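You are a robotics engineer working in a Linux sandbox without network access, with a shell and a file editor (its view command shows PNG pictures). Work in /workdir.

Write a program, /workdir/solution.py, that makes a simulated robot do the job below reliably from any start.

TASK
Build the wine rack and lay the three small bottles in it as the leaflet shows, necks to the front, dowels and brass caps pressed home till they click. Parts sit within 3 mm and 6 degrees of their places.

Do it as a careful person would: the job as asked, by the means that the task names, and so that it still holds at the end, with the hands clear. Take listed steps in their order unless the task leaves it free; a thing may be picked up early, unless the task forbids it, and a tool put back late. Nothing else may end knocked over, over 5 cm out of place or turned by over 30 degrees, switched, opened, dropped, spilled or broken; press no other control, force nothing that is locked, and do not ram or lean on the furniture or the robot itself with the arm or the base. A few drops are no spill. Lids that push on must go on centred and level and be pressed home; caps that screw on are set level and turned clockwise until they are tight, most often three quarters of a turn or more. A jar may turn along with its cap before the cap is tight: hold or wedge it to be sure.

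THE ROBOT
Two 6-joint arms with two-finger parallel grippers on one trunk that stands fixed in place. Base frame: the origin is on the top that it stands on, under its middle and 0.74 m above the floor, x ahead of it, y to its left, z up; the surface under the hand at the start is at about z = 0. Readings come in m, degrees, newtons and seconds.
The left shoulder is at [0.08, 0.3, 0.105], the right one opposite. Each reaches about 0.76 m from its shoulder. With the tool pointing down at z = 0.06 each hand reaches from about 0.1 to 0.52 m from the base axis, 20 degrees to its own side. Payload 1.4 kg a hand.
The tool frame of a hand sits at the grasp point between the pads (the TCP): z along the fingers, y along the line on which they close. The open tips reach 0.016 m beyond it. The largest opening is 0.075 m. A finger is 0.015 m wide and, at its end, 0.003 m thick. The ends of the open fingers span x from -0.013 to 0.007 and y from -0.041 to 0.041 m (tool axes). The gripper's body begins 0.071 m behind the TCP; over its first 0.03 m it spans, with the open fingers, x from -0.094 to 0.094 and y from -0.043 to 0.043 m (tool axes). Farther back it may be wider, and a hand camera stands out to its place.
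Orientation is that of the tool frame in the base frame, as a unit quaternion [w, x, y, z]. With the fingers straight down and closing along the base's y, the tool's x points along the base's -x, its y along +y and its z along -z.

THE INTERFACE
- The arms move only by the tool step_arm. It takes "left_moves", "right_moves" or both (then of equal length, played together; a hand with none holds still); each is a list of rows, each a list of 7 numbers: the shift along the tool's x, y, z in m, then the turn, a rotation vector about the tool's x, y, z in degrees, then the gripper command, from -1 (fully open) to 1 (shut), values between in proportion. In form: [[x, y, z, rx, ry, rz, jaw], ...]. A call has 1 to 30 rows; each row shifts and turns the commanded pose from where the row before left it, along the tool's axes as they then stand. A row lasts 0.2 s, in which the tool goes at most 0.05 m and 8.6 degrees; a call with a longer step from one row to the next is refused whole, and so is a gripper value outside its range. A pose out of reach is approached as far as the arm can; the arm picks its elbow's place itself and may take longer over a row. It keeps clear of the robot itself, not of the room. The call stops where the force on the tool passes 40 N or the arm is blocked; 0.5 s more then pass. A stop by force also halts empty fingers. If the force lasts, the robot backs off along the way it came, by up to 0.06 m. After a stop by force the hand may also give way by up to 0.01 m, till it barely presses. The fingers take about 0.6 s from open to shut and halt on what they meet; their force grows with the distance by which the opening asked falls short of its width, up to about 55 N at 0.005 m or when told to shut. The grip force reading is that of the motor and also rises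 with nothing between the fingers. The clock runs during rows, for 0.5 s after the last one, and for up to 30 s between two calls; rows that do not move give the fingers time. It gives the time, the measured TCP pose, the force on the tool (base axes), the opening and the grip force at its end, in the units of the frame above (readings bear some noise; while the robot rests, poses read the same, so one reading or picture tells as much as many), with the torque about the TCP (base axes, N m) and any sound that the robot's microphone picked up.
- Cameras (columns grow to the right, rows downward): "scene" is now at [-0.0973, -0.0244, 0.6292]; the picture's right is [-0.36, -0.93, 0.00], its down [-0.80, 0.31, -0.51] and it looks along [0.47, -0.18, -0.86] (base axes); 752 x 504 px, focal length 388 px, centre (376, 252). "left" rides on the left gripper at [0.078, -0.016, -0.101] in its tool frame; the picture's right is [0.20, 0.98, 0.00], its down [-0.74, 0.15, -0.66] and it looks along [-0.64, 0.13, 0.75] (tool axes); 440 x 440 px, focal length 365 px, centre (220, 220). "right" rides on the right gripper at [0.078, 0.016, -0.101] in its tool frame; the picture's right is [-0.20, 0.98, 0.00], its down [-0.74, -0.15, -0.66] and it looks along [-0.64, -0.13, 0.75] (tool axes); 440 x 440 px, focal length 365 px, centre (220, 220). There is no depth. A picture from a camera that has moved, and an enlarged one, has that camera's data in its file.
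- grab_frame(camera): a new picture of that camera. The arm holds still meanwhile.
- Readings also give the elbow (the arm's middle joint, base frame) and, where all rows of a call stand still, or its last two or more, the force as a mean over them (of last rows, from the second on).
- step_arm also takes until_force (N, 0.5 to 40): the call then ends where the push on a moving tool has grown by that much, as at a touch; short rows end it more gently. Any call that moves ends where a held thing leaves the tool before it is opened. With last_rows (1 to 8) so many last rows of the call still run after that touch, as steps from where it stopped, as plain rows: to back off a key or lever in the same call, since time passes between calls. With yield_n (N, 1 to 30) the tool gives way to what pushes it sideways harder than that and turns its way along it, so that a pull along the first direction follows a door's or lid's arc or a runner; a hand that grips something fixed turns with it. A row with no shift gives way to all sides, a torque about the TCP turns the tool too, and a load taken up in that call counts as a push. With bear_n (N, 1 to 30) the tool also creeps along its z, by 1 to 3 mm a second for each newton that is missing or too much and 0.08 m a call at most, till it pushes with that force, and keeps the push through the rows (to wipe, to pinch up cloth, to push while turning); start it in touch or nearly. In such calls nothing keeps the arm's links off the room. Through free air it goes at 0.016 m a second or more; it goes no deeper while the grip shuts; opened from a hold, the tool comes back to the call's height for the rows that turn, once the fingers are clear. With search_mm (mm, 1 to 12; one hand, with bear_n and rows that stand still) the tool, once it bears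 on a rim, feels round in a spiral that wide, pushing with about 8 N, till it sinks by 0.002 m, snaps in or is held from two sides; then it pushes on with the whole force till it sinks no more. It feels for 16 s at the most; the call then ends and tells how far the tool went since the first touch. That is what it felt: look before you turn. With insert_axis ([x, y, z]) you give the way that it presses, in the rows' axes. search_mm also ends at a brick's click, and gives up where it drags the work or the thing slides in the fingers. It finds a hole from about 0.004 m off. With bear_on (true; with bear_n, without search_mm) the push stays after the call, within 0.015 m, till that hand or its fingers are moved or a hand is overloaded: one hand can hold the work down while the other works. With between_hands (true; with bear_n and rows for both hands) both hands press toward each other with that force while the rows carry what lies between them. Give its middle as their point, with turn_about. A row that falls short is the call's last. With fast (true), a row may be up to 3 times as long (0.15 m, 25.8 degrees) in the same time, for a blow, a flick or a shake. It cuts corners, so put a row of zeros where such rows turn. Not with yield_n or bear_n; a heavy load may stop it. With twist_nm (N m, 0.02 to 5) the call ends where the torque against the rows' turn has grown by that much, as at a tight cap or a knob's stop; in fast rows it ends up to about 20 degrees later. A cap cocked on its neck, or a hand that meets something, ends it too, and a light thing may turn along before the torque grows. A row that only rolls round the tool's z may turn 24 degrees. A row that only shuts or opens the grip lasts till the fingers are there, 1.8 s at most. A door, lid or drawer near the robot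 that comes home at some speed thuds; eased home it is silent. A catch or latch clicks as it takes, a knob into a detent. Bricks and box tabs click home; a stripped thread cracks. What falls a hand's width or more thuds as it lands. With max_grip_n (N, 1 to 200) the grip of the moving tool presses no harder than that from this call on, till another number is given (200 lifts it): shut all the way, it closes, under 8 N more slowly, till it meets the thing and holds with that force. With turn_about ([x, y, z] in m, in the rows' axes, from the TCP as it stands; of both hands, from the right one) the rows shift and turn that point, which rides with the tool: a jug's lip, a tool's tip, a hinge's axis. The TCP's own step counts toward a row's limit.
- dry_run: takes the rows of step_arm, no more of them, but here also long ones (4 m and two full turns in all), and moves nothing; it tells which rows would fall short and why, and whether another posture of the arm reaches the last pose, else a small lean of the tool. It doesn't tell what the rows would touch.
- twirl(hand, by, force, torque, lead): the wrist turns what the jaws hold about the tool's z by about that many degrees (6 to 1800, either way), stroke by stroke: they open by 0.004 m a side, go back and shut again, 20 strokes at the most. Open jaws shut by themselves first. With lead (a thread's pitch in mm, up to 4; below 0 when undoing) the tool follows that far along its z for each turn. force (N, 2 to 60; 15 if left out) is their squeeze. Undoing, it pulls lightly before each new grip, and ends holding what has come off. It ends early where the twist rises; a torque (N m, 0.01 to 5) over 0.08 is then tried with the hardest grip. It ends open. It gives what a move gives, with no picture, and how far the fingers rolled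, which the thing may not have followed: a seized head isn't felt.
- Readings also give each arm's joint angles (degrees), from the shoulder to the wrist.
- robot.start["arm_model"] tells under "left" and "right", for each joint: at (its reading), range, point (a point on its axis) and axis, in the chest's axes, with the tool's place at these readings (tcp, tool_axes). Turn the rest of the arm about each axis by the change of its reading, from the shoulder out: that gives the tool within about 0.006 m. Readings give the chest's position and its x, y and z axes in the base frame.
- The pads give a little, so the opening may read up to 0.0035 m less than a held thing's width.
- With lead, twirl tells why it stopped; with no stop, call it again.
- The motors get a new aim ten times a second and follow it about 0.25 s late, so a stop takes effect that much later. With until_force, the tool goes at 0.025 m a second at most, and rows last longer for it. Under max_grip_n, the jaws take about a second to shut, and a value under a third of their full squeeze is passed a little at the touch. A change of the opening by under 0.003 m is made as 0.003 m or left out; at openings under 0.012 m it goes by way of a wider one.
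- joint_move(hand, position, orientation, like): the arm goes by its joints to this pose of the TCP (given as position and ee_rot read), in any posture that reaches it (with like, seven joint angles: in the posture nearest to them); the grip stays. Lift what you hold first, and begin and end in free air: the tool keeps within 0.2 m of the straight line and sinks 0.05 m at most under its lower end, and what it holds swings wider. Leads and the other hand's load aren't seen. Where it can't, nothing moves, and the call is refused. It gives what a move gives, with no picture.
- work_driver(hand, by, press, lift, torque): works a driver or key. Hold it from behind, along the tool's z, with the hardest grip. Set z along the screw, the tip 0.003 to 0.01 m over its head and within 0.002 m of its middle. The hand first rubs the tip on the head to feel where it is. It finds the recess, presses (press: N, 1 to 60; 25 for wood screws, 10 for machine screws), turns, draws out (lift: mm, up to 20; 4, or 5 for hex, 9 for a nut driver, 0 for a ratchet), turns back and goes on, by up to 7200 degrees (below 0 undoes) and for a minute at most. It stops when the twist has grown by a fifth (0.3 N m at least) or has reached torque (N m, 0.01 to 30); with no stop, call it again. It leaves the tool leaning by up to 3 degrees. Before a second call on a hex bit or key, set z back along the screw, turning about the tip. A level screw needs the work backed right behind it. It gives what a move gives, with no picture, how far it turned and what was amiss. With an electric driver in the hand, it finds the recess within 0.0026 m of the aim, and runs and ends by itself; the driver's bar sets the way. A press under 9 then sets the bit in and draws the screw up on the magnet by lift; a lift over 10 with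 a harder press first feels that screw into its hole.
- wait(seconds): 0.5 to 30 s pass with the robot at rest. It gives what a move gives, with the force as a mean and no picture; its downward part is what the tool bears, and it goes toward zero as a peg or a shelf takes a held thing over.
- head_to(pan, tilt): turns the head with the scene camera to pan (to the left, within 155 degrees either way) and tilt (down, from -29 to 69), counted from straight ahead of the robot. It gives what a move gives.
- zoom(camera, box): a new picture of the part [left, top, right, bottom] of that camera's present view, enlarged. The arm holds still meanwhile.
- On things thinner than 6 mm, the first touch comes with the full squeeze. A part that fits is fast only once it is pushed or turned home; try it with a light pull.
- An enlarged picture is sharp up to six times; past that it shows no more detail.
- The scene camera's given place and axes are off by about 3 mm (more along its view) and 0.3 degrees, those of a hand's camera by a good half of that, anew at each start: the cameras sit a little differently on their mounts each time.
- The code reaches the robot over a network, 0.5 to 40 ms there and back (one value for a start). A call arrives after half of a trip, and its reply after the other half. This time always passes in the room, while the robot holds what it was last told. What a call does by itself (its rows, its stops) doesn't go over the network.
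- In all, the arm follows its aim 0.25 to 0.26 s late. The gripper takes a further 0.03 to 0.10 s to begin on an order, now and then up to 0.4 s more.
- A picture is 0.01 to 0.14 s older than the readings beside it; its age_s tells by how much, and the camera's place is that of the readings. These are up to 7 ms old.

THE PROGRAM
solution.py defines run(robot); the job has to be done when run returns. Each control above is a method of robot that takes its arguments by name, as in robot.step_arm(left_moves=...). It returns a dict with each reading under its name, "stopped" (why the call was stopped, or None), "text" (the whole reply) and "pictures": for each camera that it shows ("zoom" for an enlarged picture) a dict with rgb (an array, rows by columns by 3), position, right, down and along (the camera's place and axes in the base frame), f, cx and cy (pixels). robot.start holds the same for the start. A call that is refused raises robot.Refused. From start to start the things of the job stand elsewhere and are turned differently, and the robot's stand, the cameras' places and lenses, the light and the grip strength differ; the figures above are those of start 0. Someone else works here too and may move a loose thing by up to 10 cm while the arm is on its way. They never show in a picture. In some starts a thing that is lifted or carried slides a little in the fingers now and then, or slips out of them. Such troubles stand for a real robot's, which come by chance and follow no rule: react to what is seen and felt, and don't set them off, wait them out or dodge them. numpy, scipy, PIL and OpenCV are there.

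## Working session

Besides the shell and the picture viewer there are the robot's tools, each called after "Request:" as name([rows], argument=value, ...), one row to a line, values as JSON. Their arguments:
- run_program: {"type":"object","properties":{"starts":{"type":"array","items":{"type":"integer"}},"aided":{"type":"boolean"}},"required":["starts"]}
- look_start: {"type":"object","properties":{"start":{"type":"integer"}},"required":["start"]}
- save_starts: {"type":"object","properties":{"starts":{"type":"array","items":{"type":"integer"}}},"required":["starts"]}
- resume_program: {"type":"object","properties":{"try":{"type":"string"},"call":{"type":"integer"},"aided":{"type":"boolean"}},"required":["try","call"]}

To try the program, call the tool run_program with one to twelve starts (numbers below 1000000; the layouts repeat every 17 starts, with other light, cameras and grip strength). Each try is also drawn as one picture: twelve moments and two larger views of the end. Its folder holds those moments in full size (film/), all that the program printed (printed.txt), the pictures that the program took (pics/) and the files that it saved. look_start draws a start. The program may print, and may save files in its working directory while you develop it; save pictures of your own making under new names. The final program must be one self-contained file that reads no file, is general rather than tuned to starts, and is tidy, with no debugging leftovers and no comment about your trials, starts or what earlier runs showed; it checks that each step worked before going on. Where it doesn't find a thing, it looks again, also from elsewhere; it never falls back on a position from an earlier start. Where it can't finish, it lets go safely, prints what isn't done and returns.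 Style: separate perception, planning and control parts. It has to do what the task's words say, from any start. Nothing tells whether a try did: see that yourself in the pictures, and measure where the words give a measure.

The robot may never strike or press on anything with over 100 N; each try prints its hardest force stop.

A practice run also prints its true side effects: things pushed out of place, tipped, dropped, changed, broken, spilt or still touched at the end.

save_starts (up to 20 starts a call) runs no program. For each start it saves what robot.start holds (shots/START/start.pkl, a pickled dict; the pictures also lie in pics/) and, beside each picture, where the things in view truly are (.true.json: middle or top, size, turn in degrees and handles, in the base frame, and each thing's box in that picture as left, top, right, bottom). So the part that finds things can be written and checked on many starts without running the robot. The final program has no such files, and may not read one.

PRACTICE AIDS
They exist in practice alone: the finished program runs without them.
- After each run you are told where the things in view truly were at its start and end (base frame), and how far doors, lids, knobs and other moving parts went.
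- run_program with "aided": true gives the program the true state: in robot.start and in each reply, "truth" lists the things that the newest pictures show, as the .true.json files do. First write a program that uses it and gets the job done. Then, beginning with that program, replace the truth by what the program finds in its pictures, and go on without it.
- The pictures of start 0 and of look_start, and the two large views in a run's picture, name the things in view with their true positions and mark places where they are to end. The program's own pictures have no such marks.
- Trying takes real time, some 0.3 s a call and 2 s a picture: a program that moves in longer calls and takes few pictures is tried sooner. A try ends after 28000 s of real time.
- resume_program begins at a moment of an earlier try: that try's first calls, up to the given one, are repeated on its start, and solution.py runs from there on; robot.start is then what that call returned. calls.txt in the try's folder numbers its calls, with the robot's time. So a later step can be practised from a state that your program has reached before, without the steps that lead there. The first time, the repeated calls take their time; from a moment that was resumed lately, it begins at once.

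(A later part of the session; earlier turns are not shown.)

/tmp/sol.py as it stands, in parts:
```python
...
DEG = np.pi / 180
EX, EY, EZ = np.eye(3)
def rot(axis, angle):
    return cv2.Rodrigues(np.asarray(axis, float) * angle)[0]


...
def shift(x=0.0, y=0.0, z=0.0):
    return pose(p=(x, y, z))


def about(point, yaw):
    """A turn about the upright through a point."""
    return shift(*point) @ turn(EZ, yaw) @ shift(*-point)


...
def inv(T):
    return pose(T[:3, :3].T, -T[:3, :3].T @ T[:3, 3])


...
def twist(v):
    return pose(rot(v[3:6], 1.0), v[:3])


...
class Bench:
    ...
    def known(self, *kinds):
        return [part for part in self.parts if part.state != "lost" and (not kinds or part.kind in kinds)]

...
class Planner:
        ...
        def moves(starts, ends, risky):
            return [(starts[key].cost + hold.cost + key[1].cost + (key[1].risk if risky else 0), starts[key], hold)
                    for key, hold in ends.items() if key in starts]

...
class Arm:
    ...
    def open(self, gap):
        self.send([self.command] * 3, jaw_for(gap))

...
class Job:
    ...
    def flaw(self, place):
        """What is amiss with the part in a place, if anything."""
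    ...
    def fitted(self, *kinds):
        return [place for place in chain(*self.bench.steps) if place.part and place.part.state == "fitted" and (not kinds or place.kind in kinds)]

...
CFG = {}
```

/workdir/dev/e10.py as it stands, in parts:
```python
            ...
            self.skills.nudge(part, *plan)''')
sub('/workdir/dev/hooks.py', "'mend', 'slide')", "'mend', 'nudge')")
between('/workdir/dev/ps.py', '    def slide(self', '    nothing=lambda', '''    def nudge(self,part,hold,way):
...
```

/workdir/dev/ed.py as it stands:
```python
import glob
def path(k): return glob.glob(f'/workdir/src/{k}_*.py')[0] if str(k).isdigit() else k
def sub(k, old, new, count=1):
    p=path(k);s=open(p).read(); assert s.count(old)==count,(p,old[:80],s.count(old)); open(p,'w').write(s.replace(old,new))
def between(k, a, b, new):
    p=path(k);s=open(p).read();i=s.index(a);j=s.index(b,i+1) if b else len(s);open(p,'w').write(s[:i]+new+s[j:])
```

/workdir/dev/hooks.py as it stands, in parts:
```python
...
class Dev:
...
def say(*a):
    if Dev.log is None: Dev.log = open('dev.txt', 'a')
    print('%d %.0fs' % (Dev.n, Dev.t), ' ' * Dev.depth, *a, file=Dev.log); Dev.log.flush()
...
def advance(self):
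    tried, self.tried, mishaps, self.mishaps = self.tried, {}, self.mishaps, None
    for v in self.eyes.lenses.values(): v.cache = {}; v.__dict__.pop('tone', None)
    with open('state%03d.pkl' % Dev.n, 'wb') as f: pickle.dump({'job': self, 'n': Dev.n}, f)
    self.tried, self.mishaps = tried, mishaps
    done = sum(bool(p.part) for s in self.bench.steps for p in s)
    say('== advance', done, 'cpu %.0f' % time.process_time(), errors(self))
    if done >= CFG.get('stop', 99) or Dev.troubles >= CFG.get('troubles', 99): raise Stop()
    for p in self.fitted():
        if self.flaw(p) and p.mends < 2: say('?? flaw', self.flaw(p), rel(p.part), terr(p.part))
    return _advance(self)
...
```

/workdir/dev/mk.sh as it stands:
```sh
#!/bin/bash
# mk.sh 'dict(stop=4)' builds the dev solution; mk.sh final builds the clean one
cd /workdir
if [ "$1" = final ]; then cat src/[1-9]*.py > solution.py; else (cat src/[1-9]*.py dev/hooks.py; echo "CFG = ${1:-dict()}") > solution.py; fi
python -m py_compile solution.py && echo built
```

View /workdir/pics/m.png

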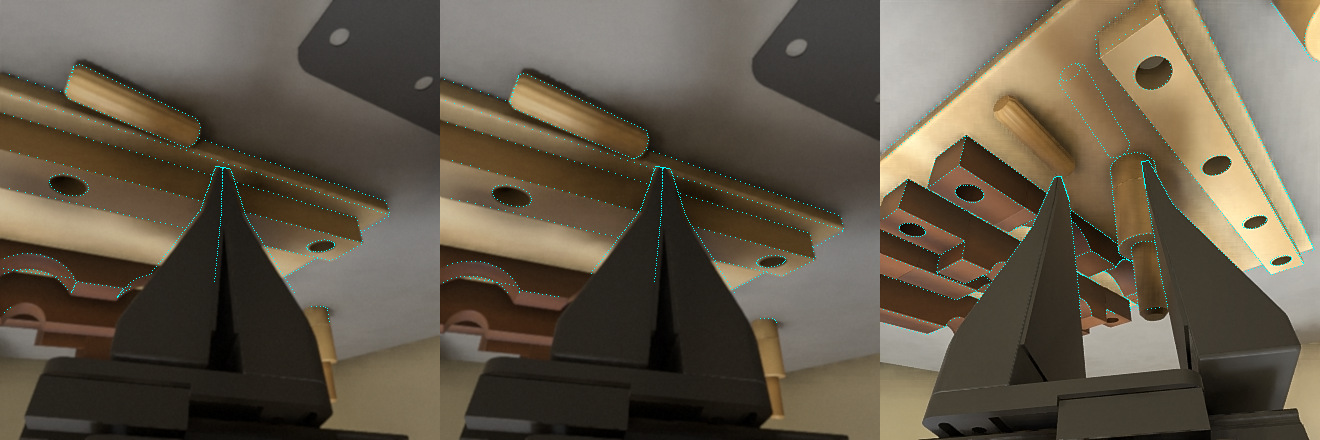

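```bash
cd /workdir/dev; python - <<'E'
from ed import *
sub('/workdir/dev/hooks.py', '''    for p in self.fitted():
        if self.flaw(p)''', '''    if CFG.get('moves') and self.calibrated:
        if not hasattr(Dev, 'moves'):
            Dev.mrng = np.random.default_rng(int(abs(Dev.robot.start['pictures']['scene']['position'][1]) * 1e7)); Dev.moves = [(k, Dev.mrng.integers(a, b + 1)) for k, a, b in CFG['moves']]
        for k, at in list(Dev.moves):
            if done >= at and not self.bench.stale and self.bench.known(k):
                Dev.moves.remove((k, at)); p = self.bench.known(k)[0]; d = Dev.mrng.uniform(.01, .07) * rot(EZ, Dev.mrng.uniform(0, 6.3)) @ EX; yaw = Dev.mrng.uniform(-12, 12)
                T = shift(*d) @ about(p.middle, yaw * DEG) @ p.pose; p.local = (inv(p.parent.pose) if p.parent else np.eye(4)) @ T @ inv(twist(self.bench.belief.mean[p.block]))
                say('DROP-MOVE', k, d * 1e3, '%.0f deg' % yaw)
    for p in self.fitted():
        if self.flaw(p)''')
E
cd ..; dev/mk.sh 'dict(drops=[("rose chardonnay merlot",1)], moves=[("plinth",1,17)])'; rm -rf runs/02[0-4]_*/pics runs/01*/pics.bak
```

```text
built
```

Request:
run_program(starts=[471,472,473,474,475,476,478,480], aided=true)

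```text
start 471: the program ran to its end; ended at 886 s after 681 calls; force stops 0; side effects: none; picture: runs/032_start471/film.png
truly, at the start (base frame, m): limestone plinth middle [0.279, -0.15, 0.008], turned -27.0 degrees; rack post middle [0.213, 0.218, 0.051], turned -90.0 degrees; rack post middle [0.195, 0.139, 0.051], turned -104.0 degrees; rack post middle [0.213, 0.094, 0.051], turned -90.0 degrees; rack post middle [0.213, 0.032, 0.051], turned -90.0 degrees; two bottle back rail middle [0.263, 0.125, 0.019], turned -90.0 degrees; two bottle neck rail middle [0.311, 0.125, 0.025], turned -90.0 degrees; one bottle back rail middle [0.359, 0.125, 0.019], turned -90.0 degrees; one bottle neck rail middle [0.409, 0.188, 0.025], turned 92.0 degrees; small merlot bottle middle [0.307, -0.421, 0.043], turned -88.0 degrees; small rose bottle middle [0.31, -0.501, 0.043], turned -88.0 degrees; small chardonnay bottle middle [0.305, -0.341, 0.043], turned -88.0 degrees; beech dowel middle [0.162, 0.218, 0.035], turned -90.0 degrees; beech dowel middle [0.09, 0.148, 0.006], turned 168.0 degrees; beech dowel middle [0.162, 0.094, 0.035], turned -90.0 degrees; brass post cap middle [0.137, -0.446, 0.02], turned 133.0 degrees
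truly, at the end (base frame, m): limestone plinth middle [0.234, -0.15, 0.008], turned 88.0 degrees; rack post middle [0.17, -0.242, 0.078], turned 179.0 degrees; rack post middle [0.293, -0.246, 0.078], turned -178.0 degrees; rack post middle [0.177, -0.053, 0.078], turned -121.0 degrees; rack post middle [0.295, -0.057, 0.078], turned -106.0 degrees; two bottle back rail middle [0.294, -0.151, 0.026], turned -91.0 degrees; two bottle neck rail middle [0.174, -0.148, 0.032], turned -92.0 degrees; one bottle back rail middle [0.294, -0.151, 0.096], turned -91.0 degrees; one bottle neck rail middle [0.174, -0.148, 0.102], turned 88.0 degrees; small merlot bottle middle [0.235, -0.15, 0.12], turned -92.0 degrees; small rose bottle middle [0.235, -0.113, 0.05], turned -92.0 degrees; small chardonnay bottle middle [0.233, -0.187, 0.05], turned -92.0 degrees; brass post cap middle [0.295, -0.057, 0.117], turned 16.0 degrees; brass post cap middle [0.177, -0.053, 0.117], turned -24.0 degrees; brass post cap middle [0.293, -0.246, 0.117], turned -107.0 degrees; brass post cap middle [0.17, -0.242, 0.117], turned -28.0 degrees
Trouble: the dowel cannot be set down as it is held.
Trouble: the low back rail is not where it was.
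done 19 troubles 2 t 886.1 cpu 108 MB 352

start 472: the program ran to its end; ended at 617 s after 396 calls; force stops 0; side effects: none; picture: runs/032_start472/film.png
truly, at the start (base frame, m): limestone plinth middle [0.295, -0.149, 0.008], turned 163.0 degrees; rack post middle [0.263, 0.218, 0.051], turned -90.0 degrees; rack post middle [0.263, 0.156, 0.051], turned -90.0 degrees; rack post middle [0.25, 0.098, 0.051], turned 153.0 degrees; rack post middle [0.255, 0.002, 0.051], turned 43.0 degrees; two bottle back rail middle [0.313, 0.125, 0.019], turned -90.0 degrees; two bottle neck rail middle [0.361, 0.125, 0.025], turned -90.0 degrees; one bottle back rail middle [0.409, 0.125, 0.019], turned -90.0 degrees; one bottle neck rail middle [0.457, 0.125, 0.025], turned -90.0 degrees; small merlot bottle middle [0.375, -0.425, 0.043], turned -90.0 degrees; small chardonnay bottle middle [0.375, -0.345, 0.043], turned -90.0 degrees; beech dowel middle [0.232, 0.232, 0.015], turned 5.0 degrees; brass post cap middle [0.204, -0.336, 0.02], turned -71.0 degrees; beech dowel middle [0.212, 0.156, 0.035], turned -90.0 degrees; beech dowel middle [0.212, 0.094, 0.035], turned -90.0 degrees; beech dowel middle [0.212, 0.032, 0.035], turned -90.0 degrees
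truly, at the end (base frame, m): limestone plinth middle [0.295, -0.149, 0.008], turned 163.0 degrees; rack post middle [0.263, 0.218, 0.051], turned -90.0 degrees; rack post middle [0.263, 0.156, 0.051], turned -90.0 degrees; rack post middle [0.25, 0.098, 0.051], turned 153.0 degrees; rack post middle [0.255, 0.002, 0.051], turned 43.0 degrees; two bottle back rail middle [0.313, 0.125, 0.019], turned -90.0 degrees; two bottle neck rail middle [0.361, 0.125, 0.025], turned -90.0 degrees; one bottle back rail middle [0.409, 0.125, 0.019], turned -90.0 degrees; one bottle neck rail middle [0.457, 0.125, 0.025], turned -90.0 degrees; small merlot bottle middle [0.375, -0.425, 0.043], turned -90.0 degrees; small rose bottle middle [0.375, -0.505, 0.043], turned -90.0 degrees; small chardonnay bottle middle [0.375, -0.345, 0.043], turned -90.0 degrees; beech dowel middle [0.233, 0.233, 0.015], turned 6.0 degrees; brass post cap middle [0.204, -0.336, 0.02], turned -71.0 degrees; beech dowel middle [0.221, -0.064, 0.028], turned -105.0 degrees; brass post cap middle [0.223, -0.394, 0.02], turned -90.0 degrees
Trouble: the dowel is not where it was.
Trouble: the dowel is not where it was.
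Trouble: the dowel is nowhere to be seen.
Trouble: the dowel is not where it was.
Trouble: the dowel is nowhere to be seen.
Trouble: the dowel is nowhere to be seen.
Trouble: the dowel is nowhere to be seen.
Trouble: the dowel is not where it was.
Trouble: the dowel is nowhere to be seen.
Trouble: the dowel is nowhere to be seen.
Not done: a dowel is not in its place.
Not done: a low back rail is not in its place.
Not done: a low neck rail is not in its place.
Not done: a rose is not in its place.
Not done: a chardonnay is not in its place.
Not done: a post is not in its place.
Not done: a post is not in its place.
Not done: a post is not in its place.
Not done: a post is not in its place.
Not done: a top back rail is not in its place.
Not done: a top neck rail is not in its place.
Not done: a cap is not in its place.
Not done: a cap is not in its place.
Not done: a cap is not in its place.
Not done: a cap is not in its place.
Not done: a merlot is not in its place.
done 3 troubles 10 t 616.5 cpu 126 MB 307

start 473: the program ran to its end; ended at 1031 s after 715 calls; force stops 1, the hardest at 42 N; side effects: none; picture: runs/032_start473/film.png
truly, at the start (base frame, m): limestone plinth middle [0.212, -0.144, 0.008], turned 7.0 degrees; rack post middle [0.263, 0.218, 0.051], turned -90.0 degrees; rack post middle [0.261, 0.18, 0.051], turned -98.0 degrees; rack post middle [0.263, 0.094, 0.051], turned -90.0 degrees; rack post middle [0.193, -0.051, 0.019], turned -173.0 degrees; two bottle back rail middle [0.313, 0.125, 0.019], turned -90.0 degrees; two bottle neck rail middle [0.361, 0.125, 0.025], turned -90.0 degrees; one bottle back rail middle [0.409, 0.125, 0.019], turned -90.0 degrees; one bottle neck rail middle [0.457, 0.125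, 0.025], turned -90.0 degrees; small merlot bottle middle [0.375, -0.425, 0.043], turned -90.0 degrees; small chardonnay bottle middle [0.375, -0.345, 0.043], turned -90.0 degrees; beech dowel middle [0.212, 0.218, 0.035], turned -90.0 degrees; brass post cap middle [0.223, -0.332, 0.02], turned -90.0 degrees; beech dowel middle [0.18, 0.14, 0.006], turned 176.0 degrees; beech dowel middle [0.212, 0.094, 0.035], turned -90.0 degrees; beech dowel middle [0.212, 0.032, 0.035], turned -90.0 degrees
truly, at the end (base frame, m): limestone plinth middle [0.294, -0.149, 0.008], turned 90.0 degrees; rack post middle [0.263, 0.219, 0.051], turned -90.0 degrees; rack post middle [0.261, 0.181, 0.051], turned -98.0 degrees; rack post middle [0.262, 0.095, 0.051], turned -90.0 degrees; rack post middle [0.252, 0.033, 0.051], turned 56.0 degrees; two bottle back rail middle [0.355, -0.148, 0.026], turned -90.0 degrees; two bottle neck rail middle [0.235, -0.149, 0.032], turned -90.0 degrees; one bottle back rail middle [0.409, 0.125, 0.019], turned -90.0 degrees; one bottle neck rail middle [0.457, 0.125, 0.025], turned -90.0 degrees; small merlot bottle middle [0.375, -0.425, 0.043], turned -90.0 degrees; small rose bottle middle [0.359, -0.181, 0.054], turned -113.0 degrees; small chardonnay bottle middle [0.292, -0.229, 0.065], turned -92.0 degrees; brass post cap middle [0.223, -0.332, 0.02], turned -90.0 degrees; brass post cap middle [0.223, -0.394, 0.02], turned -90.0 degrees; beech dowel middle [0.354, -0.054, 0.028], turned -49.0 degrees; brass post cap middle [0.223, -0.456, 0.02], turned -90.0 degrees
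Trouble: the plinth is not where it was.
Trouble: the rose slipped out.
Trouble: the rose is not where it was.
Trouble: stopped in row 11 (right hand): the force on the tool passed its limit at 42 N (the readings are from after the stop); the commanded pose is now the measured one.
Trouble: the rose is nowhere to be seen.
Trouble: the rose is nowhere to be seen.
Trouble: the rose is nowhere to be seen.
Trouble: the rose is nowhere to be seen.
Trouble: the rose is nowhere to be seen.
Trouble: the rose is nowhere to be seen.
Trouble: the rose is nowhere to be seen.
Not done: a rose is not in its place.
Not done: a chardonnay is not fully down.
Not done: a post is not in its place.
Not done: a post is not in its place.
Not done: a post is not in its place.
Not done: a post is not in its place.
Not done: a top back rail is not in its place.
Not done: a top neck rail is not in its place.
Not done: a cap is not in its place.
Not done: a cap is not in its place.
Not done: a cap is not in its place.
Not done: a cap is not in its place.
Not done: a merlot is not in its place.
done 7 troubles 11 t 1031.1 cpu 180 MB 516

start 474: the program ran to its end; ended at 1245 s after 914 calls; force stops 0; side effects: none; picture: runs/032_start474/film.png
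truly, at the start (base frame, m): limestone plinth middle [0.365, -0.157, 0.008], turned 102.0 degrees; rack post middle [0.268, 0.199, 0.051], turned 33.0 degrees; rack post middle [0.263, 0.156, 0.051], turned -90.0 degrees; rack post middle [0.175, 0.084, 0.042], turned -72.0 degrees; rack post middle [0.245, 0.045, 0.051], turned -53.0 degrees; two bottle back rail middle [0.313, 0.125, 0.019], turned -90.0 degrees; two bottle neck rail middle [0.361, 0.125, 0.025], turned -90.0 degrees; one bottle back rail middle [0.409, 0.125, 0.019], turned -90.0 degrees; one bottle neck rail middle [0.457, 0.125, 0.025], turned -90.0 degrees; small merlot bottle middle [0.375, -0.425, 0.043], turned -90.0 degrees; small chardonnay bottle middle [0.375, -0.345, 0.043], turned -90.0 degrees; beech dowel middle [0.212, 0.218, 0.035], turned -90.0 degrees; brass post cap middle [0.223, -0.332, 0.02], turned -90.0 degrees; beech dowel middle [0.212, 0.156, 0.035], turned -90.0 degrees; beech dowel middle [0.212, 0.094, 0.035], turned -90.0 degrees; beech dowel middle [0.239, -0.027, 0.006], turned 126.0 degrees
truly, at the end (base frame, m): limestone plinth middle [0.291, -0.151, 0.008], turned 93.0 degrees; rack post middle [0.355, -0.241, 0.078], turned -12.0 degrees; rack post middle [0.224, -0.058, 0.078], turned -90.0 degrees; rack post middle [0.345, -0.051, 0.078], turned -87.0 degrees; rack post middle [0.235, -0.248, 0.078], turned 97.0 degrees; two bottle back rail middle [0.35, -0.147, 0.026], turned -88.0 degrees; two bottle neck rail middle [0.23, -0.153, 0.032], turned -87.0 degrees; one bottle back rail middle [0.35, -0.146, 0.096], turned -87.0 degrees; one bottle neck rail middle [0.23, -0.153, 0.102], turned -87.0 degrees; small merlot bottle middle [0.292,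 -0.15, 0.12], turned -87.0 degrees; small rose bottle middle [0.288, -0.113, 0.05], turned -87.0 degrees; small chardonnay bottle middle [0.293, -0.187, 0.05], turned -87.0 degrees; brass post cap middle [0.345, -0.051, 0.117], turned 0.0 degrees; brass post cap middle [0.355, -0.241, 0.117], turned -14.0 degrees; brass post cap middle [0.224, -0.058, 0.117], turned 0.0 degrees; brass post cap middle [0.235, -0.248, 0.117], turned 137.0 degrees
Trouble: the rose slipped out.
Trouble: the dowel is not where it was.
Trouble: the dowel is not where it was.
Trouble: the dowel is not where it was.
Trouble: the plinth is not where it was.
Trouble: the dowel is not where it was.
Trouble: the dowel is not where it was.
done 19 troubles 8 t 1245.3 cpu 146 MB 558

start 475: the program ran to its end; ended at 1001 s after 762 calls; force stops 0; side effects: none; picture: runs/032_start475/film.png
truly, at the start (base frame, m): limestone plinth middle [0.218, -0.129, 0.008], turned 171.0 degrees; rack post middle [0.263, 0.189, 0.051], turned 73.0 degrees; rack post middle [0.177, 0.14, 0.042], turned 111.0 degrees; rack post middle [0.176, 0.093, 0.042], turned 36.0 degrees; rack post middle [0.263, 0.032, 0.051], turned -90.0 degrees; two bottle back rail middle [0.313, 0.125, 0.019], turned -90.0 degrees; two bottle neck rail middle [0.361, 0.125, 0.025], turned -90.0 degrees; one bottle back rail middle [0.409, 0.125, 0.019], turned -90.0 degrees; one bottle neck rail middle [0.457, 0.125, 0.025], turned -90.0 degrees; small merlot bottle middle [0.375, -0.425, 0.043], turned -90.0 degrees; small chardonnay bottle middle [0.375, -0.345, 0.043], turned -90.0 degrees; beech dowel middle [0.212, 0.218, 0.035], turned -90.0 degrees; brass post cap middle [0.223, -0.332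, 0.02], turned -90.0 degrees; beech dowel middle [0.212, 0.156, 0.035], turned -90.0 degrees; beech dowel middle [0.212, 0.094, 0.035], turned -90.0 degrees; beech dowel middle [0.224, 0.007, 0.015], turned 63.0 degrees
truly, at the end (base frame, m): limestone plinth middle [0.295, -0.148, 0.008], turned -92.0 degrees; rack post middle [0.232, -0.241, 0.078], turned -3.0 degrees; rack post middle [0.352, -0.243, 0.078], turned 35.0 degrees; rack post middle [0.238, -0.052, 0.078], turned 21.0 degrees; rack post middle [0.356, -0.054, 0.078], turned -105.0 degrees; two bottle back rail middle [0.355, -0.149, 0.026], turned -91.0 degrees; two bottle neck rail middle [0.235, -0.146, 0.032], turned -92.0 degrees; one bottle back rail middle [0.355, -0.149, 0.096], turned -91.0 degrees; one bottle neck rail middle [0.235, -0.146, 0.102], turned -92.0 degrees; small merlot bottle middle [0.296, -0.148, 0.12], turned -91.0 degrees; small rose bottle middle [0.296, -0.111, 0.05], turned -91.0 degrees; small chardonnay bottle middle [0.294, -0.184, 0.05], turned 89.0 degrees; brass post cap middle [0.356, -0.054, 0.117], turned 0.0 degrees; brass post cap middle [0.238, -0.052, 0.117], turned 17.0 degrees; brass post cap middle [0.352, -0.243, 0.117], turned 163.0 degrees; brass post cap middle [0.232, -0.241, 0.117], turned 127.0 degrees
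Trouble: the low back rail is not where it was.
Trouble: the chardonnay slipped out.
done 19 troubles 2 t 1000.7 cpu 115 MB 350

start 476: the program ran to its end; ended at 2004 s after 1220 calls; force stops 0; side effects: none; picture: runs/032_start476/film.png
truly, at the start (base frame, m): limestone plinth middle [0.203, -0.131, 0.008], turned -17.0 degrees; rack post middle [0.263, 0.218, 0.051], turned -90.0 degrees; rack post middle [0.263, 0.156, 0.051], turned -90.0 degrees; rack post middle [0.263, 0.094, 0.051], turned -90.0 degrees; rack post middle [0.371, -0.019, 0.042], turned 98.0 degrees; two bottle back rail middle [0.313, 0.125, 0.019], turned -90.0 degrees; two bottle neck rail middle [0.361, 0.125, 0.025], turned -90.0 degrees; one bottle back rail middle [0.409, 0.125, 0.019], turned -90.0 degrees; one bottle neck rail middle [0.457, 0.125, 0.025], turned -90.0 degrees; small merlot bottle middle [0.375, -0.425, 0.043], turned -90.0 degrees; small chardonnay bottle middle [0.375, -0.345, 0.043], turned -90.0 degrees; beech dowel middle [0.212, 0.218, 0.035], turned -90.0 degrees; brass post cap middle [0.206, -0.335, 0.02], turned -15.0 degrees; beech dowel middle [0.212, 0.156, 0.035], turned -90.0 degrees; beech dowel middle [0.212, 0.094, 0.035], turned -90.0 degrees; beech dowel middle [0.212, 0.032, 0.035], turned -90.0 degrees
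truly, at the end (base frame, m): limestone plinth middle [0.295, -0.15, 0.008], turned 88.0 degrees; rack post middle [0.232, -0.237, 0.079], turned -171.0 degrees; rack post middle [0.352, -0.245, 0.078], turned 177.0 degrees; rack post middle [0.359, -0.054, 0.079], turned -99.0 degrees; rack post middle [0.237, -0.053, 0.078], turned 152.0 degrees; two bottle back rail middle [0.355, -0.153, 0.026], turned -92.0 degrees; two bottle neck rail middle [0.235, -0.148, 0.032], turned -92.0 degrees; one bottle back rail middle [0.359, -0.146, 0.114], turned -90.0 degrees; one bottle neck rail middle [0.22, -0.14, 0.084], turned -83.0 degrees; small merlot bottle middle [0.375, -0.425, 0.043], turned -90.0 degrees; small rose bottle middle [0.296, -0.113, 0.05], turned -92.0 degrees; small chardonnay bottle middle [0.293, -0.187, 0.05], turned -92.0 degrees; brass post cap middle [0.206, -0.335, 0.02], turned -15.0 degrees; brass post cap middle [0.223, -0.394, 0.02], turned -90.0 degrees; brass post cap middle [0.223, -0.456, 0.02], turned -90.0 degrees; board of wine bottles middle [0.335, -0.425, 0.021], turned -90.0 degrees
Trouble: the chardonnay slipped out.
Trouble: the dowel is not where it was.
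Trouble: the post does not go in.
Trouble: the dowel is not where it was.
Trouble: the top back rail is not where it was.
Trouble: the top back rail is nowhere to be seen.
Trouble: the top back rail is nowhere to be seen.
Trouble: the top back rail is nowhere to be seen.
Trouble: the top back rail is nowhere to be seen.
Trouble: the top back rail is nowhere to be seen.
Trouble: the top back rail is nowhere to be seen.
Trouble: the top neck rail is not where it was.
Trouble: the top back rail is nowhere to be seen.
Trouble: the top back rail is nowhere to be seen.
Trouble: the top back rail is nowhere to be seen.
Not done: a post is not square.
Not done: a post is not square.
Not done: a top back rail is not in its place.
Not done: a top neck rail is not in its place.
Not done: a cap is not in its place.
Not done: a cap is not in its place.
Not done: a cap is not in its place.
Not done: a cap is not in its place.
Not done: a merlot is not in its place.
done 12 troubles 15 t 2003.6 cpu 535 MB 348

start 478: the program ran to its end; ended at 1529 s after 1188 calls; force stops 0; side effects: none; picture: runs/032_start478/film.png
truly, at the start (base frame, m): limestone plinth middle [0.31, -0.161, 0.008], turned 158.0 degrees; rack post middle [0.263, 0.218, 0.051], turned -90.0 degrees; rack post middle [0.263, 0.156, 0.051], turned -90.0 degrees; rack post middle [0.263, 0.094, 0.051], turned -90.0 degrees; rack post middle [0.265, -0.047, 0.025], turned -10.0 degrees; two bottle back rail middle [0.313, 0.125, 0.019], turned -90.0 degrees; two bottle neck rail middle [0.361, 0.125, 0.025], turned -90.0 degrees; one bottle back rail middle [0.409, 0.125, 0.019], turned -90.0 degrees; one bottle neck rail middle [0.457, 0.125, 0.025], turned -90.0 degrees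; small merlot bottle middle [0.375, -0.425, 0.043], turned -90.0 degrees; small chardonnay bottle middle [0.375, -0.345, 0.043], turned -90.0 degrees; beech dowel middle [0.212, 0.218, 0.035], turned -90.0 degrees; brass post cap middle [0.223, -0.332, 0.02], turned -90.0 degrees; beech dowel middle [0.212, 0.156, 0.035], turned -90.0 degrees; beech dowel middle [0.212, 0.094, 0.035], turned -90.0 degrees; beech dowel middle [0.193, -0.035, 0.006], turned 67.0 degrees
truly, at the end (base frame, m): limestone plinth middle [0.295, -0.149, 0.008], turned -91.0 degrees; rack post middle [0.234, -0.244, 0.078], turned -180.0 degrees; rack post middle [0.354, -0.244, 0.078], turned -153.0 degrees; rack post middle [0.355, -0.054, 0.078], turned -104.0 degrees; rack post middle [0.235, -0.054, 0.078], turned -167.0 degrees; two bottle back rail middle [0.354, -0.15, 0.026], turned -90.0 degrees; two bottle neck rail middle [0.234, -0.148, 0.032], turned -90.0 degrees; one bottle back rail middle [0.354, -0.149, 0.096], turned -90.0 degrees; one bottle neck rail middle [0.151, -0.029, 0.016], turned 90.0 degrees; small merlot bottle middle [0.375, -0.425, 0.043], turned -90.0 degrees; small rose bottle middle [0.294, -0.112, 0.05], turned -91.0 degrees; small chardonnay bottle middle [0.294, -0.186, 0.05], turned -91.0 degrees; brass post cap middle [0.223, -0.332, 0.02], turned -90.0 degrees; brass post cap middle [0.223, -0.394, 0.02], turned -90.0 degrees; brass post cap middle [0.229, -0.442, 0.02], turned 178.0 degrees; board of wine bottles middle [0.335, -0.425, 0.021], turned -90.0 degrees
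Trouble: the chardonnay slipped out.
Trouble: the plinth is not where it was.
Trouble: the post is not where it was.
Trouble: the plinth is not where it was.
Trouble: the plinth is not where it was.
Trouble: the top neck rail cannot be set down as it is held.
Trouble: the post is not where it was.
Trouble: the top neck rail does not go in.
Trouble: the top neck rail does not go in.
Trouble: the top neck rail does not go in.
Trouble: the top neck rail does not go in.
Not done: a low neck rail is not square.
Not done: a post is not square.
Not done: a top back rail is not in its place.
Not done: a top neck rail is not in its place.
Not done: a cap is not in its place.
Not done: a cap is not in its place.
Not done: a cap is not in its place.
Not done: a cap is not in its place.
Not done: a merlot is not in its place.
done 12 troubles 11 t 1529.5 cpu 223 MB 620

start 480: the program ran to its end; ended at 862 s after 642 calls; force stops 0; side effects: none; picture: runs/032_start480/film.png
truly, at the start (base frame, m): limestone plinth middle [0.296, -0.207, 0.008], turned -86.0 degrees; rack post middle [0.257, 0.147, 0.051], turned -87.0 degrees; rack post middle [0.255, 0.089, 0.051], turned 19.0 degrees; rack post middle [0.176, 0.173, 0.042], turned 20.0 degrees; rack post middle [0.241, -0.09, 0.026], turned 70.0 degrees; two bottle back rail middle [0.313, 0.075, 0.019], turned -90.0 degrees; two bottle neck rail middle [0.361, 0.075, 0.025], turned -90.0 degrees; one bottle back rail middle [0.409, 0.075, 0.019], turned -90.0 degrees; one bottle neck rail middle [0.457, 0.075, 0.025], turned -90.0 degrees; small merlot bottle middle [0.375, -0.471, 0.043], turned -89.0 degrees; small rose bottle middle [0.376, -0.551, 0.043], turned -89.0 degrees;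 small chardonnay bottle middle [0.373, -0.391, 0.043], turned -89.0 degrees; beech dowel middle [0.212, 0.168, 0.035], turned -90.0 degrees; beech dowel middle [0.212, 0.106, 0.035], turned -90.0 degrees; beech dowel middle [0.212, 0.044, 0.035], turned -90.0 degrees; brass post cap middle [0.223, -0.505, 0.02], turned -89.0 degrees
truly, at the end (base frame, m): limestone plinth middle [0.297, -0.207, 0.008], turned -86.0 degrees; rack post middle [0.229, -0.116, 0.078], turned -116.0 degrees; rack post middle [0.363, -0.297, 0.078], turned -27.0 degrees; rack post middle [0.243, -0.306, 0.078], turned -86.0 degrees; rack post middle [0.349, -0.107, 0.078], turned -84.0 degrees; two bottle back rail middle [0.356, -0.202, 0.026], turned -86.0 degrees; two bottle neck rail middle [0.237, -0.212, 0.032], turned -86.0 degrees; one bottle back rail middle [0.356, -0.202, 0.096], turned -86.0 degrees; one bottle neck rail middle [0.236, -0.211, 0.102], turned -86.0 degrees; small merlot bottle middle [0.296, -0.207, 0.12], turned -86.0 degrees; small rose bottle middle [0.293, -0.17, 0.05], turned -85.0 degrees; small chardonnay bottle middle [0.298, -0.244, 0.05], turned -85.0 degrees; brass post cap middle [0.349, -0.107, 0.117], turned 164.0 degrees; brass post cap middle [0.363, -0.297, 0.117], turned -44.0 degrees; brass post cap middle [0.229, -0.116, 0.117], turned 16.0 degrees; brass post cap middle [0.243, -0.306, 0.117], turned -74.0 degrees
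Trouble: the chardonnay slipped out.
done 19 troubles 1 t 862.3 cpu 102 MB 306
```

```bash
cd /workdir
awk '$1>=100 && $1<=260' runs/032_start472/dev.txt | grep -v "== adv" | cut -c1-190 | tail -50
```

```text
147 228s   survey
158 237s    look scene f1000 n22 cpu0.2 
159 243s    survey: lost ['dowel'] plinth [6.  1.1 0.2] post2 [ 6.   2.3 -1. ] post1 [ 6.   2.1 -0.9] post3 [ 6.   2.1 -0.8] post0 [ 6.1  1.7 -0.7] low_back [ 5.9  2.  -0.1] low_neck [6.  1.
159 243s   tour
162 248s    look right f364 n12 cpu0.1 
165 252s    look right f364 n12 cpu0.2 dowel3 0.10
165 252s    refute dowel3[444 112  53]
168 259s    look right f364 n11 cpu0.1 
174 267s    look left f364 n13 cpu0.1 dowel3 0.45
177 271s    look left f364 n14 cpu0.4 dowel3 0.18
177 271s    refute dowel3[437 142  14]
177 271s    tour: left off [-1.7 -0.4 -0.6  4.  -2.   3.5] cam [-1.1 -0.9  3.4] right off [-1.3  0.9 -0.1  2.5 -1.5 -0.6] cam [-1.4  1.4  2. ]
177 271s   **  the dowel is nowhere to be seen
177 271s  free_hands
179 276s   survey
191 287s    look scene f1000 n22 cpu0.3 
192 295s    survey: lost [] plinth [6.  1.  0.2] post2 [ 6.   2.3 -1. ] post1 [ 6.   2.1 -0.9] post3 [ 6.1  2.1 -0.8] post0 [ 6.   1.7 -0.7] low_back [ 5.9  2.  -0.1] low_neck [ 6.   1.9 -0.
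192 295s   inspect dowel3[ 434 -471   34]
195 298s     look right f364 n7 cpu0.2 dowel3 0.32
195 298s     ~~ refit dowel3 loose 0.32 [0. 0. 0.] [0. 0. 0.]
195 298s     refute dowel3[ 434 -471   34]
195 298s     **  the dowel is not where it was
195 298s  free_hands
197 302s   survey
208 309s    look scene f1000 n22 cpu0.2 
209 318s    survey: lost ['dowel'] plinth [6.  1.  0.2] post2 [ 6.1  2.2 -1. ] post1 [ 6.   2.1 -0.9] post3 [ 6.1  2.1 -0.8] post0 [ 6.   1.7 -0.7] low_back [ 5.9  2.  -0.1] low_neck [ 6.   
209 318s   tour
212 322s    look right f364 n12 cpu0.1 
215 327s    look right f364 n11 cpu0.1 
218 334s    look right f364 n11 cpu0.1 
224 342s    look left f364 n13 cpu0.1 dowel3 0.47 d[-0.5 -0.9  0. ]
227 346s    look left f364 n14 cpu0.4 dowel3 0.14
227 346s    refute dowel3[437 141  14]
227 346s    tour: left off [-1.7 -0.2 -0.5  4.  -2.   3.6] cam [-1.2 -0.9  3.4] right off [-1.3  0.9 -0.1  2.5 -1.5 -0.5] cam [-1.4  1.4  2. ]
227 346s   **  the dowel is nowhere to be seen
227 346s  free_hands
229 351s   survey
241 362s    look scene f1000 n22 cpu0.2 
242 370s    survey: lost ['dowel'] plinth [6.  1.1 0.3] post2 [ 6.1  2.3 -1. ] post1 [ 6.   2.2 -0.8] post3 [ 6.2  2.1 -0.8] post0 [ 6.   1.7 -0.7] low_back [ 6.   2.1 -0.2] low_neck [ 6.1  
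242 370s   tour
245 374s    look right f364 n12 cpu0.1 
248 378s    look right f364 n12 cpu0.2 dowel3 0.11
248 378s    refute dowel3[361   6  39]
251 385s    look right f364 n11 cpu0.1 
256 393s    look left f364 n14 cpu0.3 dowel3 0.19
256 393s    refute dowel3[433 219  33]
259 398s    look left f364 n13 cpu0.2 
259 398s    tour: left off [-1.7 -0.1 -0.4  3.9 -2.1  3.6] cam [-1.1 -0.9  3.4] right off [-1.3  0.9 -0.   2.5 -1.5 -0.5] cam [-1.4  1.4  2. ]
259 398s   **  the dowel is nowhere to be seen
259 398s  free_hands
```

```bash
cd /workdir; awk '$1<=147' runs/032_start472/dev.txt | grep -E "survey|refute|inspect|\*\*|MOVE|tour" | cut -c1-150; cat src/50_search.py; python - <<'E'
from PIL import Image
im=Image.open('/workdir/runs/032_start472/v158.jpg'); print(im.size)
E
```

```text
1 1s   survey
15 47s    survey: lost [] plinth [6.4 1.3 0.1] post2 [ 6.1  2.1 -1. ] post1 [ 6.2  2.  -1. ] post3 [ 6.2  2.  -1. ] post0 [ 6.4  1.7 -0.9] low_back [ 
15 47s   tour
32 72s    tour: left off [-1.6 -0.8  1.   2.5 -1.1  3.1] cam [-1.2 -1.   3.4] right off [-1.3  0.5  1.4  1.1 -1.2 -0.6] cam [-1.3  1.4  2. ]
121 193s   inspect dowel3[233 233  15]
127 202s    refute dowel3[233 234  17]
127 202s    **  the dowel is not where it was
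129 205s   survey
141 220s    survey: lost [] plinth [6.  1.1 0.1] post2 [ 6.   2.3 -1. ] post1 [ 6.1  2.2 -0.9] post3 [ 6.   2.1 -0.8] post0 [ 6.2  1.8 -0.7] low_back 
141 220s   inspect dowel3[232 233  16]
145 225s    refute dowel3[232 235  14]
145 225s    **  the dowel is not where it was
147 228s   survey
# ======================================================================================
# Perception: searching a picture for the kit's parts
# ======================================================================================

def stances(kind):
    """The ways in which a part may rest, as groups of poses over a spot of the ground."""
    shape = SHAPES[kind]
    step = 6 * MM / shape.reach
    if kind in FIXTURES:
        return [[turn(EZ, yaw) @ turn(EY, 30 * DEG * (kind == "leaflet")) for yaw in np.arange(-20 * DEG, 20 * DEG, step)]]
    if not isinstance(shape, Turned):
        rolls = [(0, np.pi)] + [(np.pi / 2, 2 * np.pi), (np.pi, np.pi)] * (kind in RAILS)
        return [[turn(EZ, yaw) @ grounded(shape, turn(EX, roll)) for yaw in np.arange(0, span, step)] for roll, span in rolls]
    lying = [shift(z=shape.radius * np.cos(rise)) @ turn(EZ, yaw) @ turn(EY, np.pi / 2 - rise)
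             for rise in ([0, 16 * DEG] if kind == "post" else [0])
             for yaw in np.arange(0, np.pi if kind == "dowel" else 2 * np.pi, min(step, 30 * DEG))]
    return [[np.eye(4)], lying]


def grounded(shape, T):
    """T, shifted so that the shape lies on the ground with its middle over the origin."""
    return shift(*-apply(T, shape.middle)[:2], -apply(T, shape.skin)[:, 2].min()) @ T


def roll_of(T):
    return np.arctan2(T[2, 1], T[2, 2])


def rolled(shape, T, angle):
    """The pose of a bar after it has rolled over its lowest edge, the one ahead if it lies flat."""
    heights = apply(T @ turn(EX, 0.01 * angle), shape.skin * (0, 1, 1))[:, 2]
    edge = shape.skin[heights.argmin()]
    return T @ shift(*edge) @ turn(EX, angle) @ shift(*-edge)


class Search:
    """Scores poses of parts by the colours and the edges of one picture that known things leave unexplained."""
    BURNT = np.log(14 + 238)

    def __init__(self, view, camera, ground, leniency):
        self.view = view.scaled(min(view.f, 720 * camera[2, 3] / abs(camera[2, 2])))
        self.back, self.ground, self.leniency, self.known = inv(camera), ground, leniency, np.zeros((0, 4))
        self.edges = np.array([cv2.dilate(m, np.ones((3, 3), np.uint8)) for m in self.view.edge_maps(0.8)])
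        self.edges[:, [0, -1]] = self.edges[:, :, [0, -1]] = 0.3
        self.open = np.pad(np.ones(self.view.size[::-1] - 2, np.float32), 1, constant_values=0.3)
        self.tone = cv2.blur(self.view.tone, (3, 3))
        uv = self.view.pixels(apply(self.back, self.spots(12 * MM)))
        tones = sample(self.tone, uv[self.view.inside(uv)])
        colours, warmth = np.c_[tones.mean(1), -np.diff(tones)], tones[:, 0] - tones[:, 2]
        self.table = np.median(colours[(warmth <= np.median(warmth)) & (colours[:, 0] > np.median(colours[:, 0]) - 0.6)], 0)

    def spots(self, step):
        xy = np.stack(np.meshgrid(*(np.arange(a, b, step) for a, b in WORK_AREA.T)), -1).reshape(-1, 2)
        spots = np.c_[xy, np.zeros(len(xy))]
        return spots + np.outer(self.ground(spots), EZ)

    def block(self, shape, T):
        """Marks what a large thing covers as telling nothing by its colour."""
        P = apply(self.back @ T, list(product(*zip(shape.low, shape.high))) if shape is not BOTTLE else shape.skin)
        if P[:, 2].min() > 0.02:
            cv2.fillConvexPoly(self.open, cv2.convexHull(np.round(self.view.pixels(P)).astype(np.int32)), 0.3)

    def likeness(self, kind, tone):
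        """How well colours suit a kind of part; a channel that is burnt out may have been brighter."""
        light, red, yellow = np.float32(self.table + LOOKS[kind][0])
        r, g, b = np.moveaxis(tone, -1, 0)
        b = np.where(b > self.BURNT, np.maximum(b, light - (red + 2 * yellow) / 3), b)
        g = np.where(g > self.BURNT, np.maximum(g, b + yellow), g)
        r = np.where(r > self.BURNT, np.maximum(r, g + red), r)
        offs = (r + g + b) / 3 - light, r - g - red, g - b - yellow
        return np.exp(-0.5 * sum(np.square(np.square(off / (width * self.leniency))) for off, width in zip(offs, LOOKS[kind][1])))

    def tint(self, kind, T):
        """How well the picture's colours suit a part at T."""
        uv = self.view.pixels(apply(self.back @ T, np.array(LOOKS[kind][2]) * MM))
        return self.likeness(kind, sample(self.tone, uv)).mean()

    def explain(self, shape, T, covers):
        """Takes the edges of a known thing out."""
        M = self.back @ T
        X, D, _ = visible_edges(self.view, shape, M, [(s, self.back @ S, grow) for s, S, grow in covers], 1.5)
        uv, normal = project_edges(self.view, M, X, D)
        self.known = np.r_[self.known, np.c_[uv, normal]]
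        step = max(shape.reach / 75 * self.view.f / M[2, 3], 1.5)
        for centre, (nx, ny), k in zip(uv, normal, direction_bins(normal)):
            ends = np.round(centre + step / 2 * np.array([(ny, -nx), (-ny, nx)])).astype(int).tolist()
            for near in (k - 1, k, (k + 1) % 8):
                cv2.line(self.edges[near], *ends, 0.25, 3)

    def merit(self, view, shape, T, covers):
        """How well a sharp view of the same picture shows the sides and the ends of a round part at T, beyond known edges."""
        M = self.back @ T
        X, D, W = visible_edges(view, shape, M, [(s, self.back @ S, grow) for s, S, grow in covers], 3)
        if not len(X):
            return 0.0
        offset, clear = match_edges(view, *project_edges(view, M, X, D), 3)
        uv, normal = project_edges(self.view, M, X, D)
        near = self.known[((self.known[:, :2] > uv.min(0) - 3) & (self.known[:, :2] < uv.max(0) + 3)).all(1)]
        apart = uv[:, None] - near[:, :2]
        old = ((norm(apart) < 2.5) & (abs((apart * near[:, 2:]).sum(-1)) < 1.2) & (abs(normal @ near[:, 2:].T) > 0.93)).any(1)
        met, merits = clear * np.exp(-0.5 * (offset / 1.4) ** 2), []
        _, all_D, all_W = visible_edges(view, shape, M, (), 3)
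        for lengthwise in (True, False):
            telling = W * (1 - 0.85 * old) * ((abs(D[:, 2]) > 0.7) == lengthwise)
            prior = 0.12 * all_W @ ((abs(all_D[:, 2]) > 0.7) == lengthwise) + 1e-6
            merits.append((telling @ met + prior / 3) / (telling.sum() + prior))
        return np.mean(merits) - 0.15 * np.average(old, weights=W)

    def lookup(self, maps, layers, P, offsets):
        """The maps' values at the points P (camera frame) for each of their offsets."""
        (width, height), P = self.view.size, P.astype(np.float32)
        scale = np.float32(self.view.f) / np.maximum(P[:, 2] + offsets[:, 2:], 1e-3)
        u, v = (((P[:, k] + offsets[:, k:k + 1]) * scale + np.float32(self.view.c[k] + 0.5)).clip(0, size - 1).astype(np.int32)
                for k, size in enumerate((width, height)))
        return maps.take((layers * height + v) * width + u)

    def propose(self, kind, group):
        """Yields the likeliest poses of a part, the best first."""
        shape, marks = SHAPES[kind], np.array(LOOKS[kind][2]) * MM
        likeness = np.minimum(self.likeness(kind, self.tone), self.open)
        if shape.reach < 50 * MM:
            likeness *= cv2.dilate(self.edges.max(0), np.ones((15, 15), np.uint8)) > 0.45
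        spots, found = self.spots((3.5 if shape.reach > 50 * MM else 2.5) * MM), []
        cells = np.floor(spots[:, :2] / 0.16) @ (1, 100)
        for cell in np.unique(cells):
            here = spots[cells == cell]
            offsets, centre = ((here - here.mean(0)) @ self.back[:3, :3].T).astype(np.float32), self.back @ shift(*here.mean(0))
            for stance in group:
                M = centre @ stance
                tint = self.lookup(likeness, 0, apply(M, marks), offsets).mean(1)
                keep = np.flatnonzero(tint > 0.5)
                if M[2, 3] < 0.05 or not len(keep):
                    continue
                X, D, W = shape.outline(inv(M)[:3, 3], shape.reach / 7)
                bins = direction_bins(project_edges(self.view, M, X, D)[1]).astype(np.int32)
                score = self.lookup(self.edges, bins, apply(M, X), offsets[keep]) @ (W / W.sum()) * tint[keep] ** 0.3
                for _ in range(3):
                    best = score.argmax()
                    found.append((score[best], shift(*here[keep[best]]) @ stance))
                    score[norm(here[keep] - here[keep[best]]) < 15 * MM] = 0
        chosen, ends = [], [shape.middle, (shape.high + shape.middle) / 2 * (EZ if isinstance(shape, Turned) else EX)]
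        for score, T in sorted(found, key=lambda entry: -entry[0]):
            if score > 0.3 and all(norm(apply(T, ends) - others).max() > 12 * MM for others in chosen):
                chosen.append(apply(T, ends))
                yield T


(2092, 1074)
```

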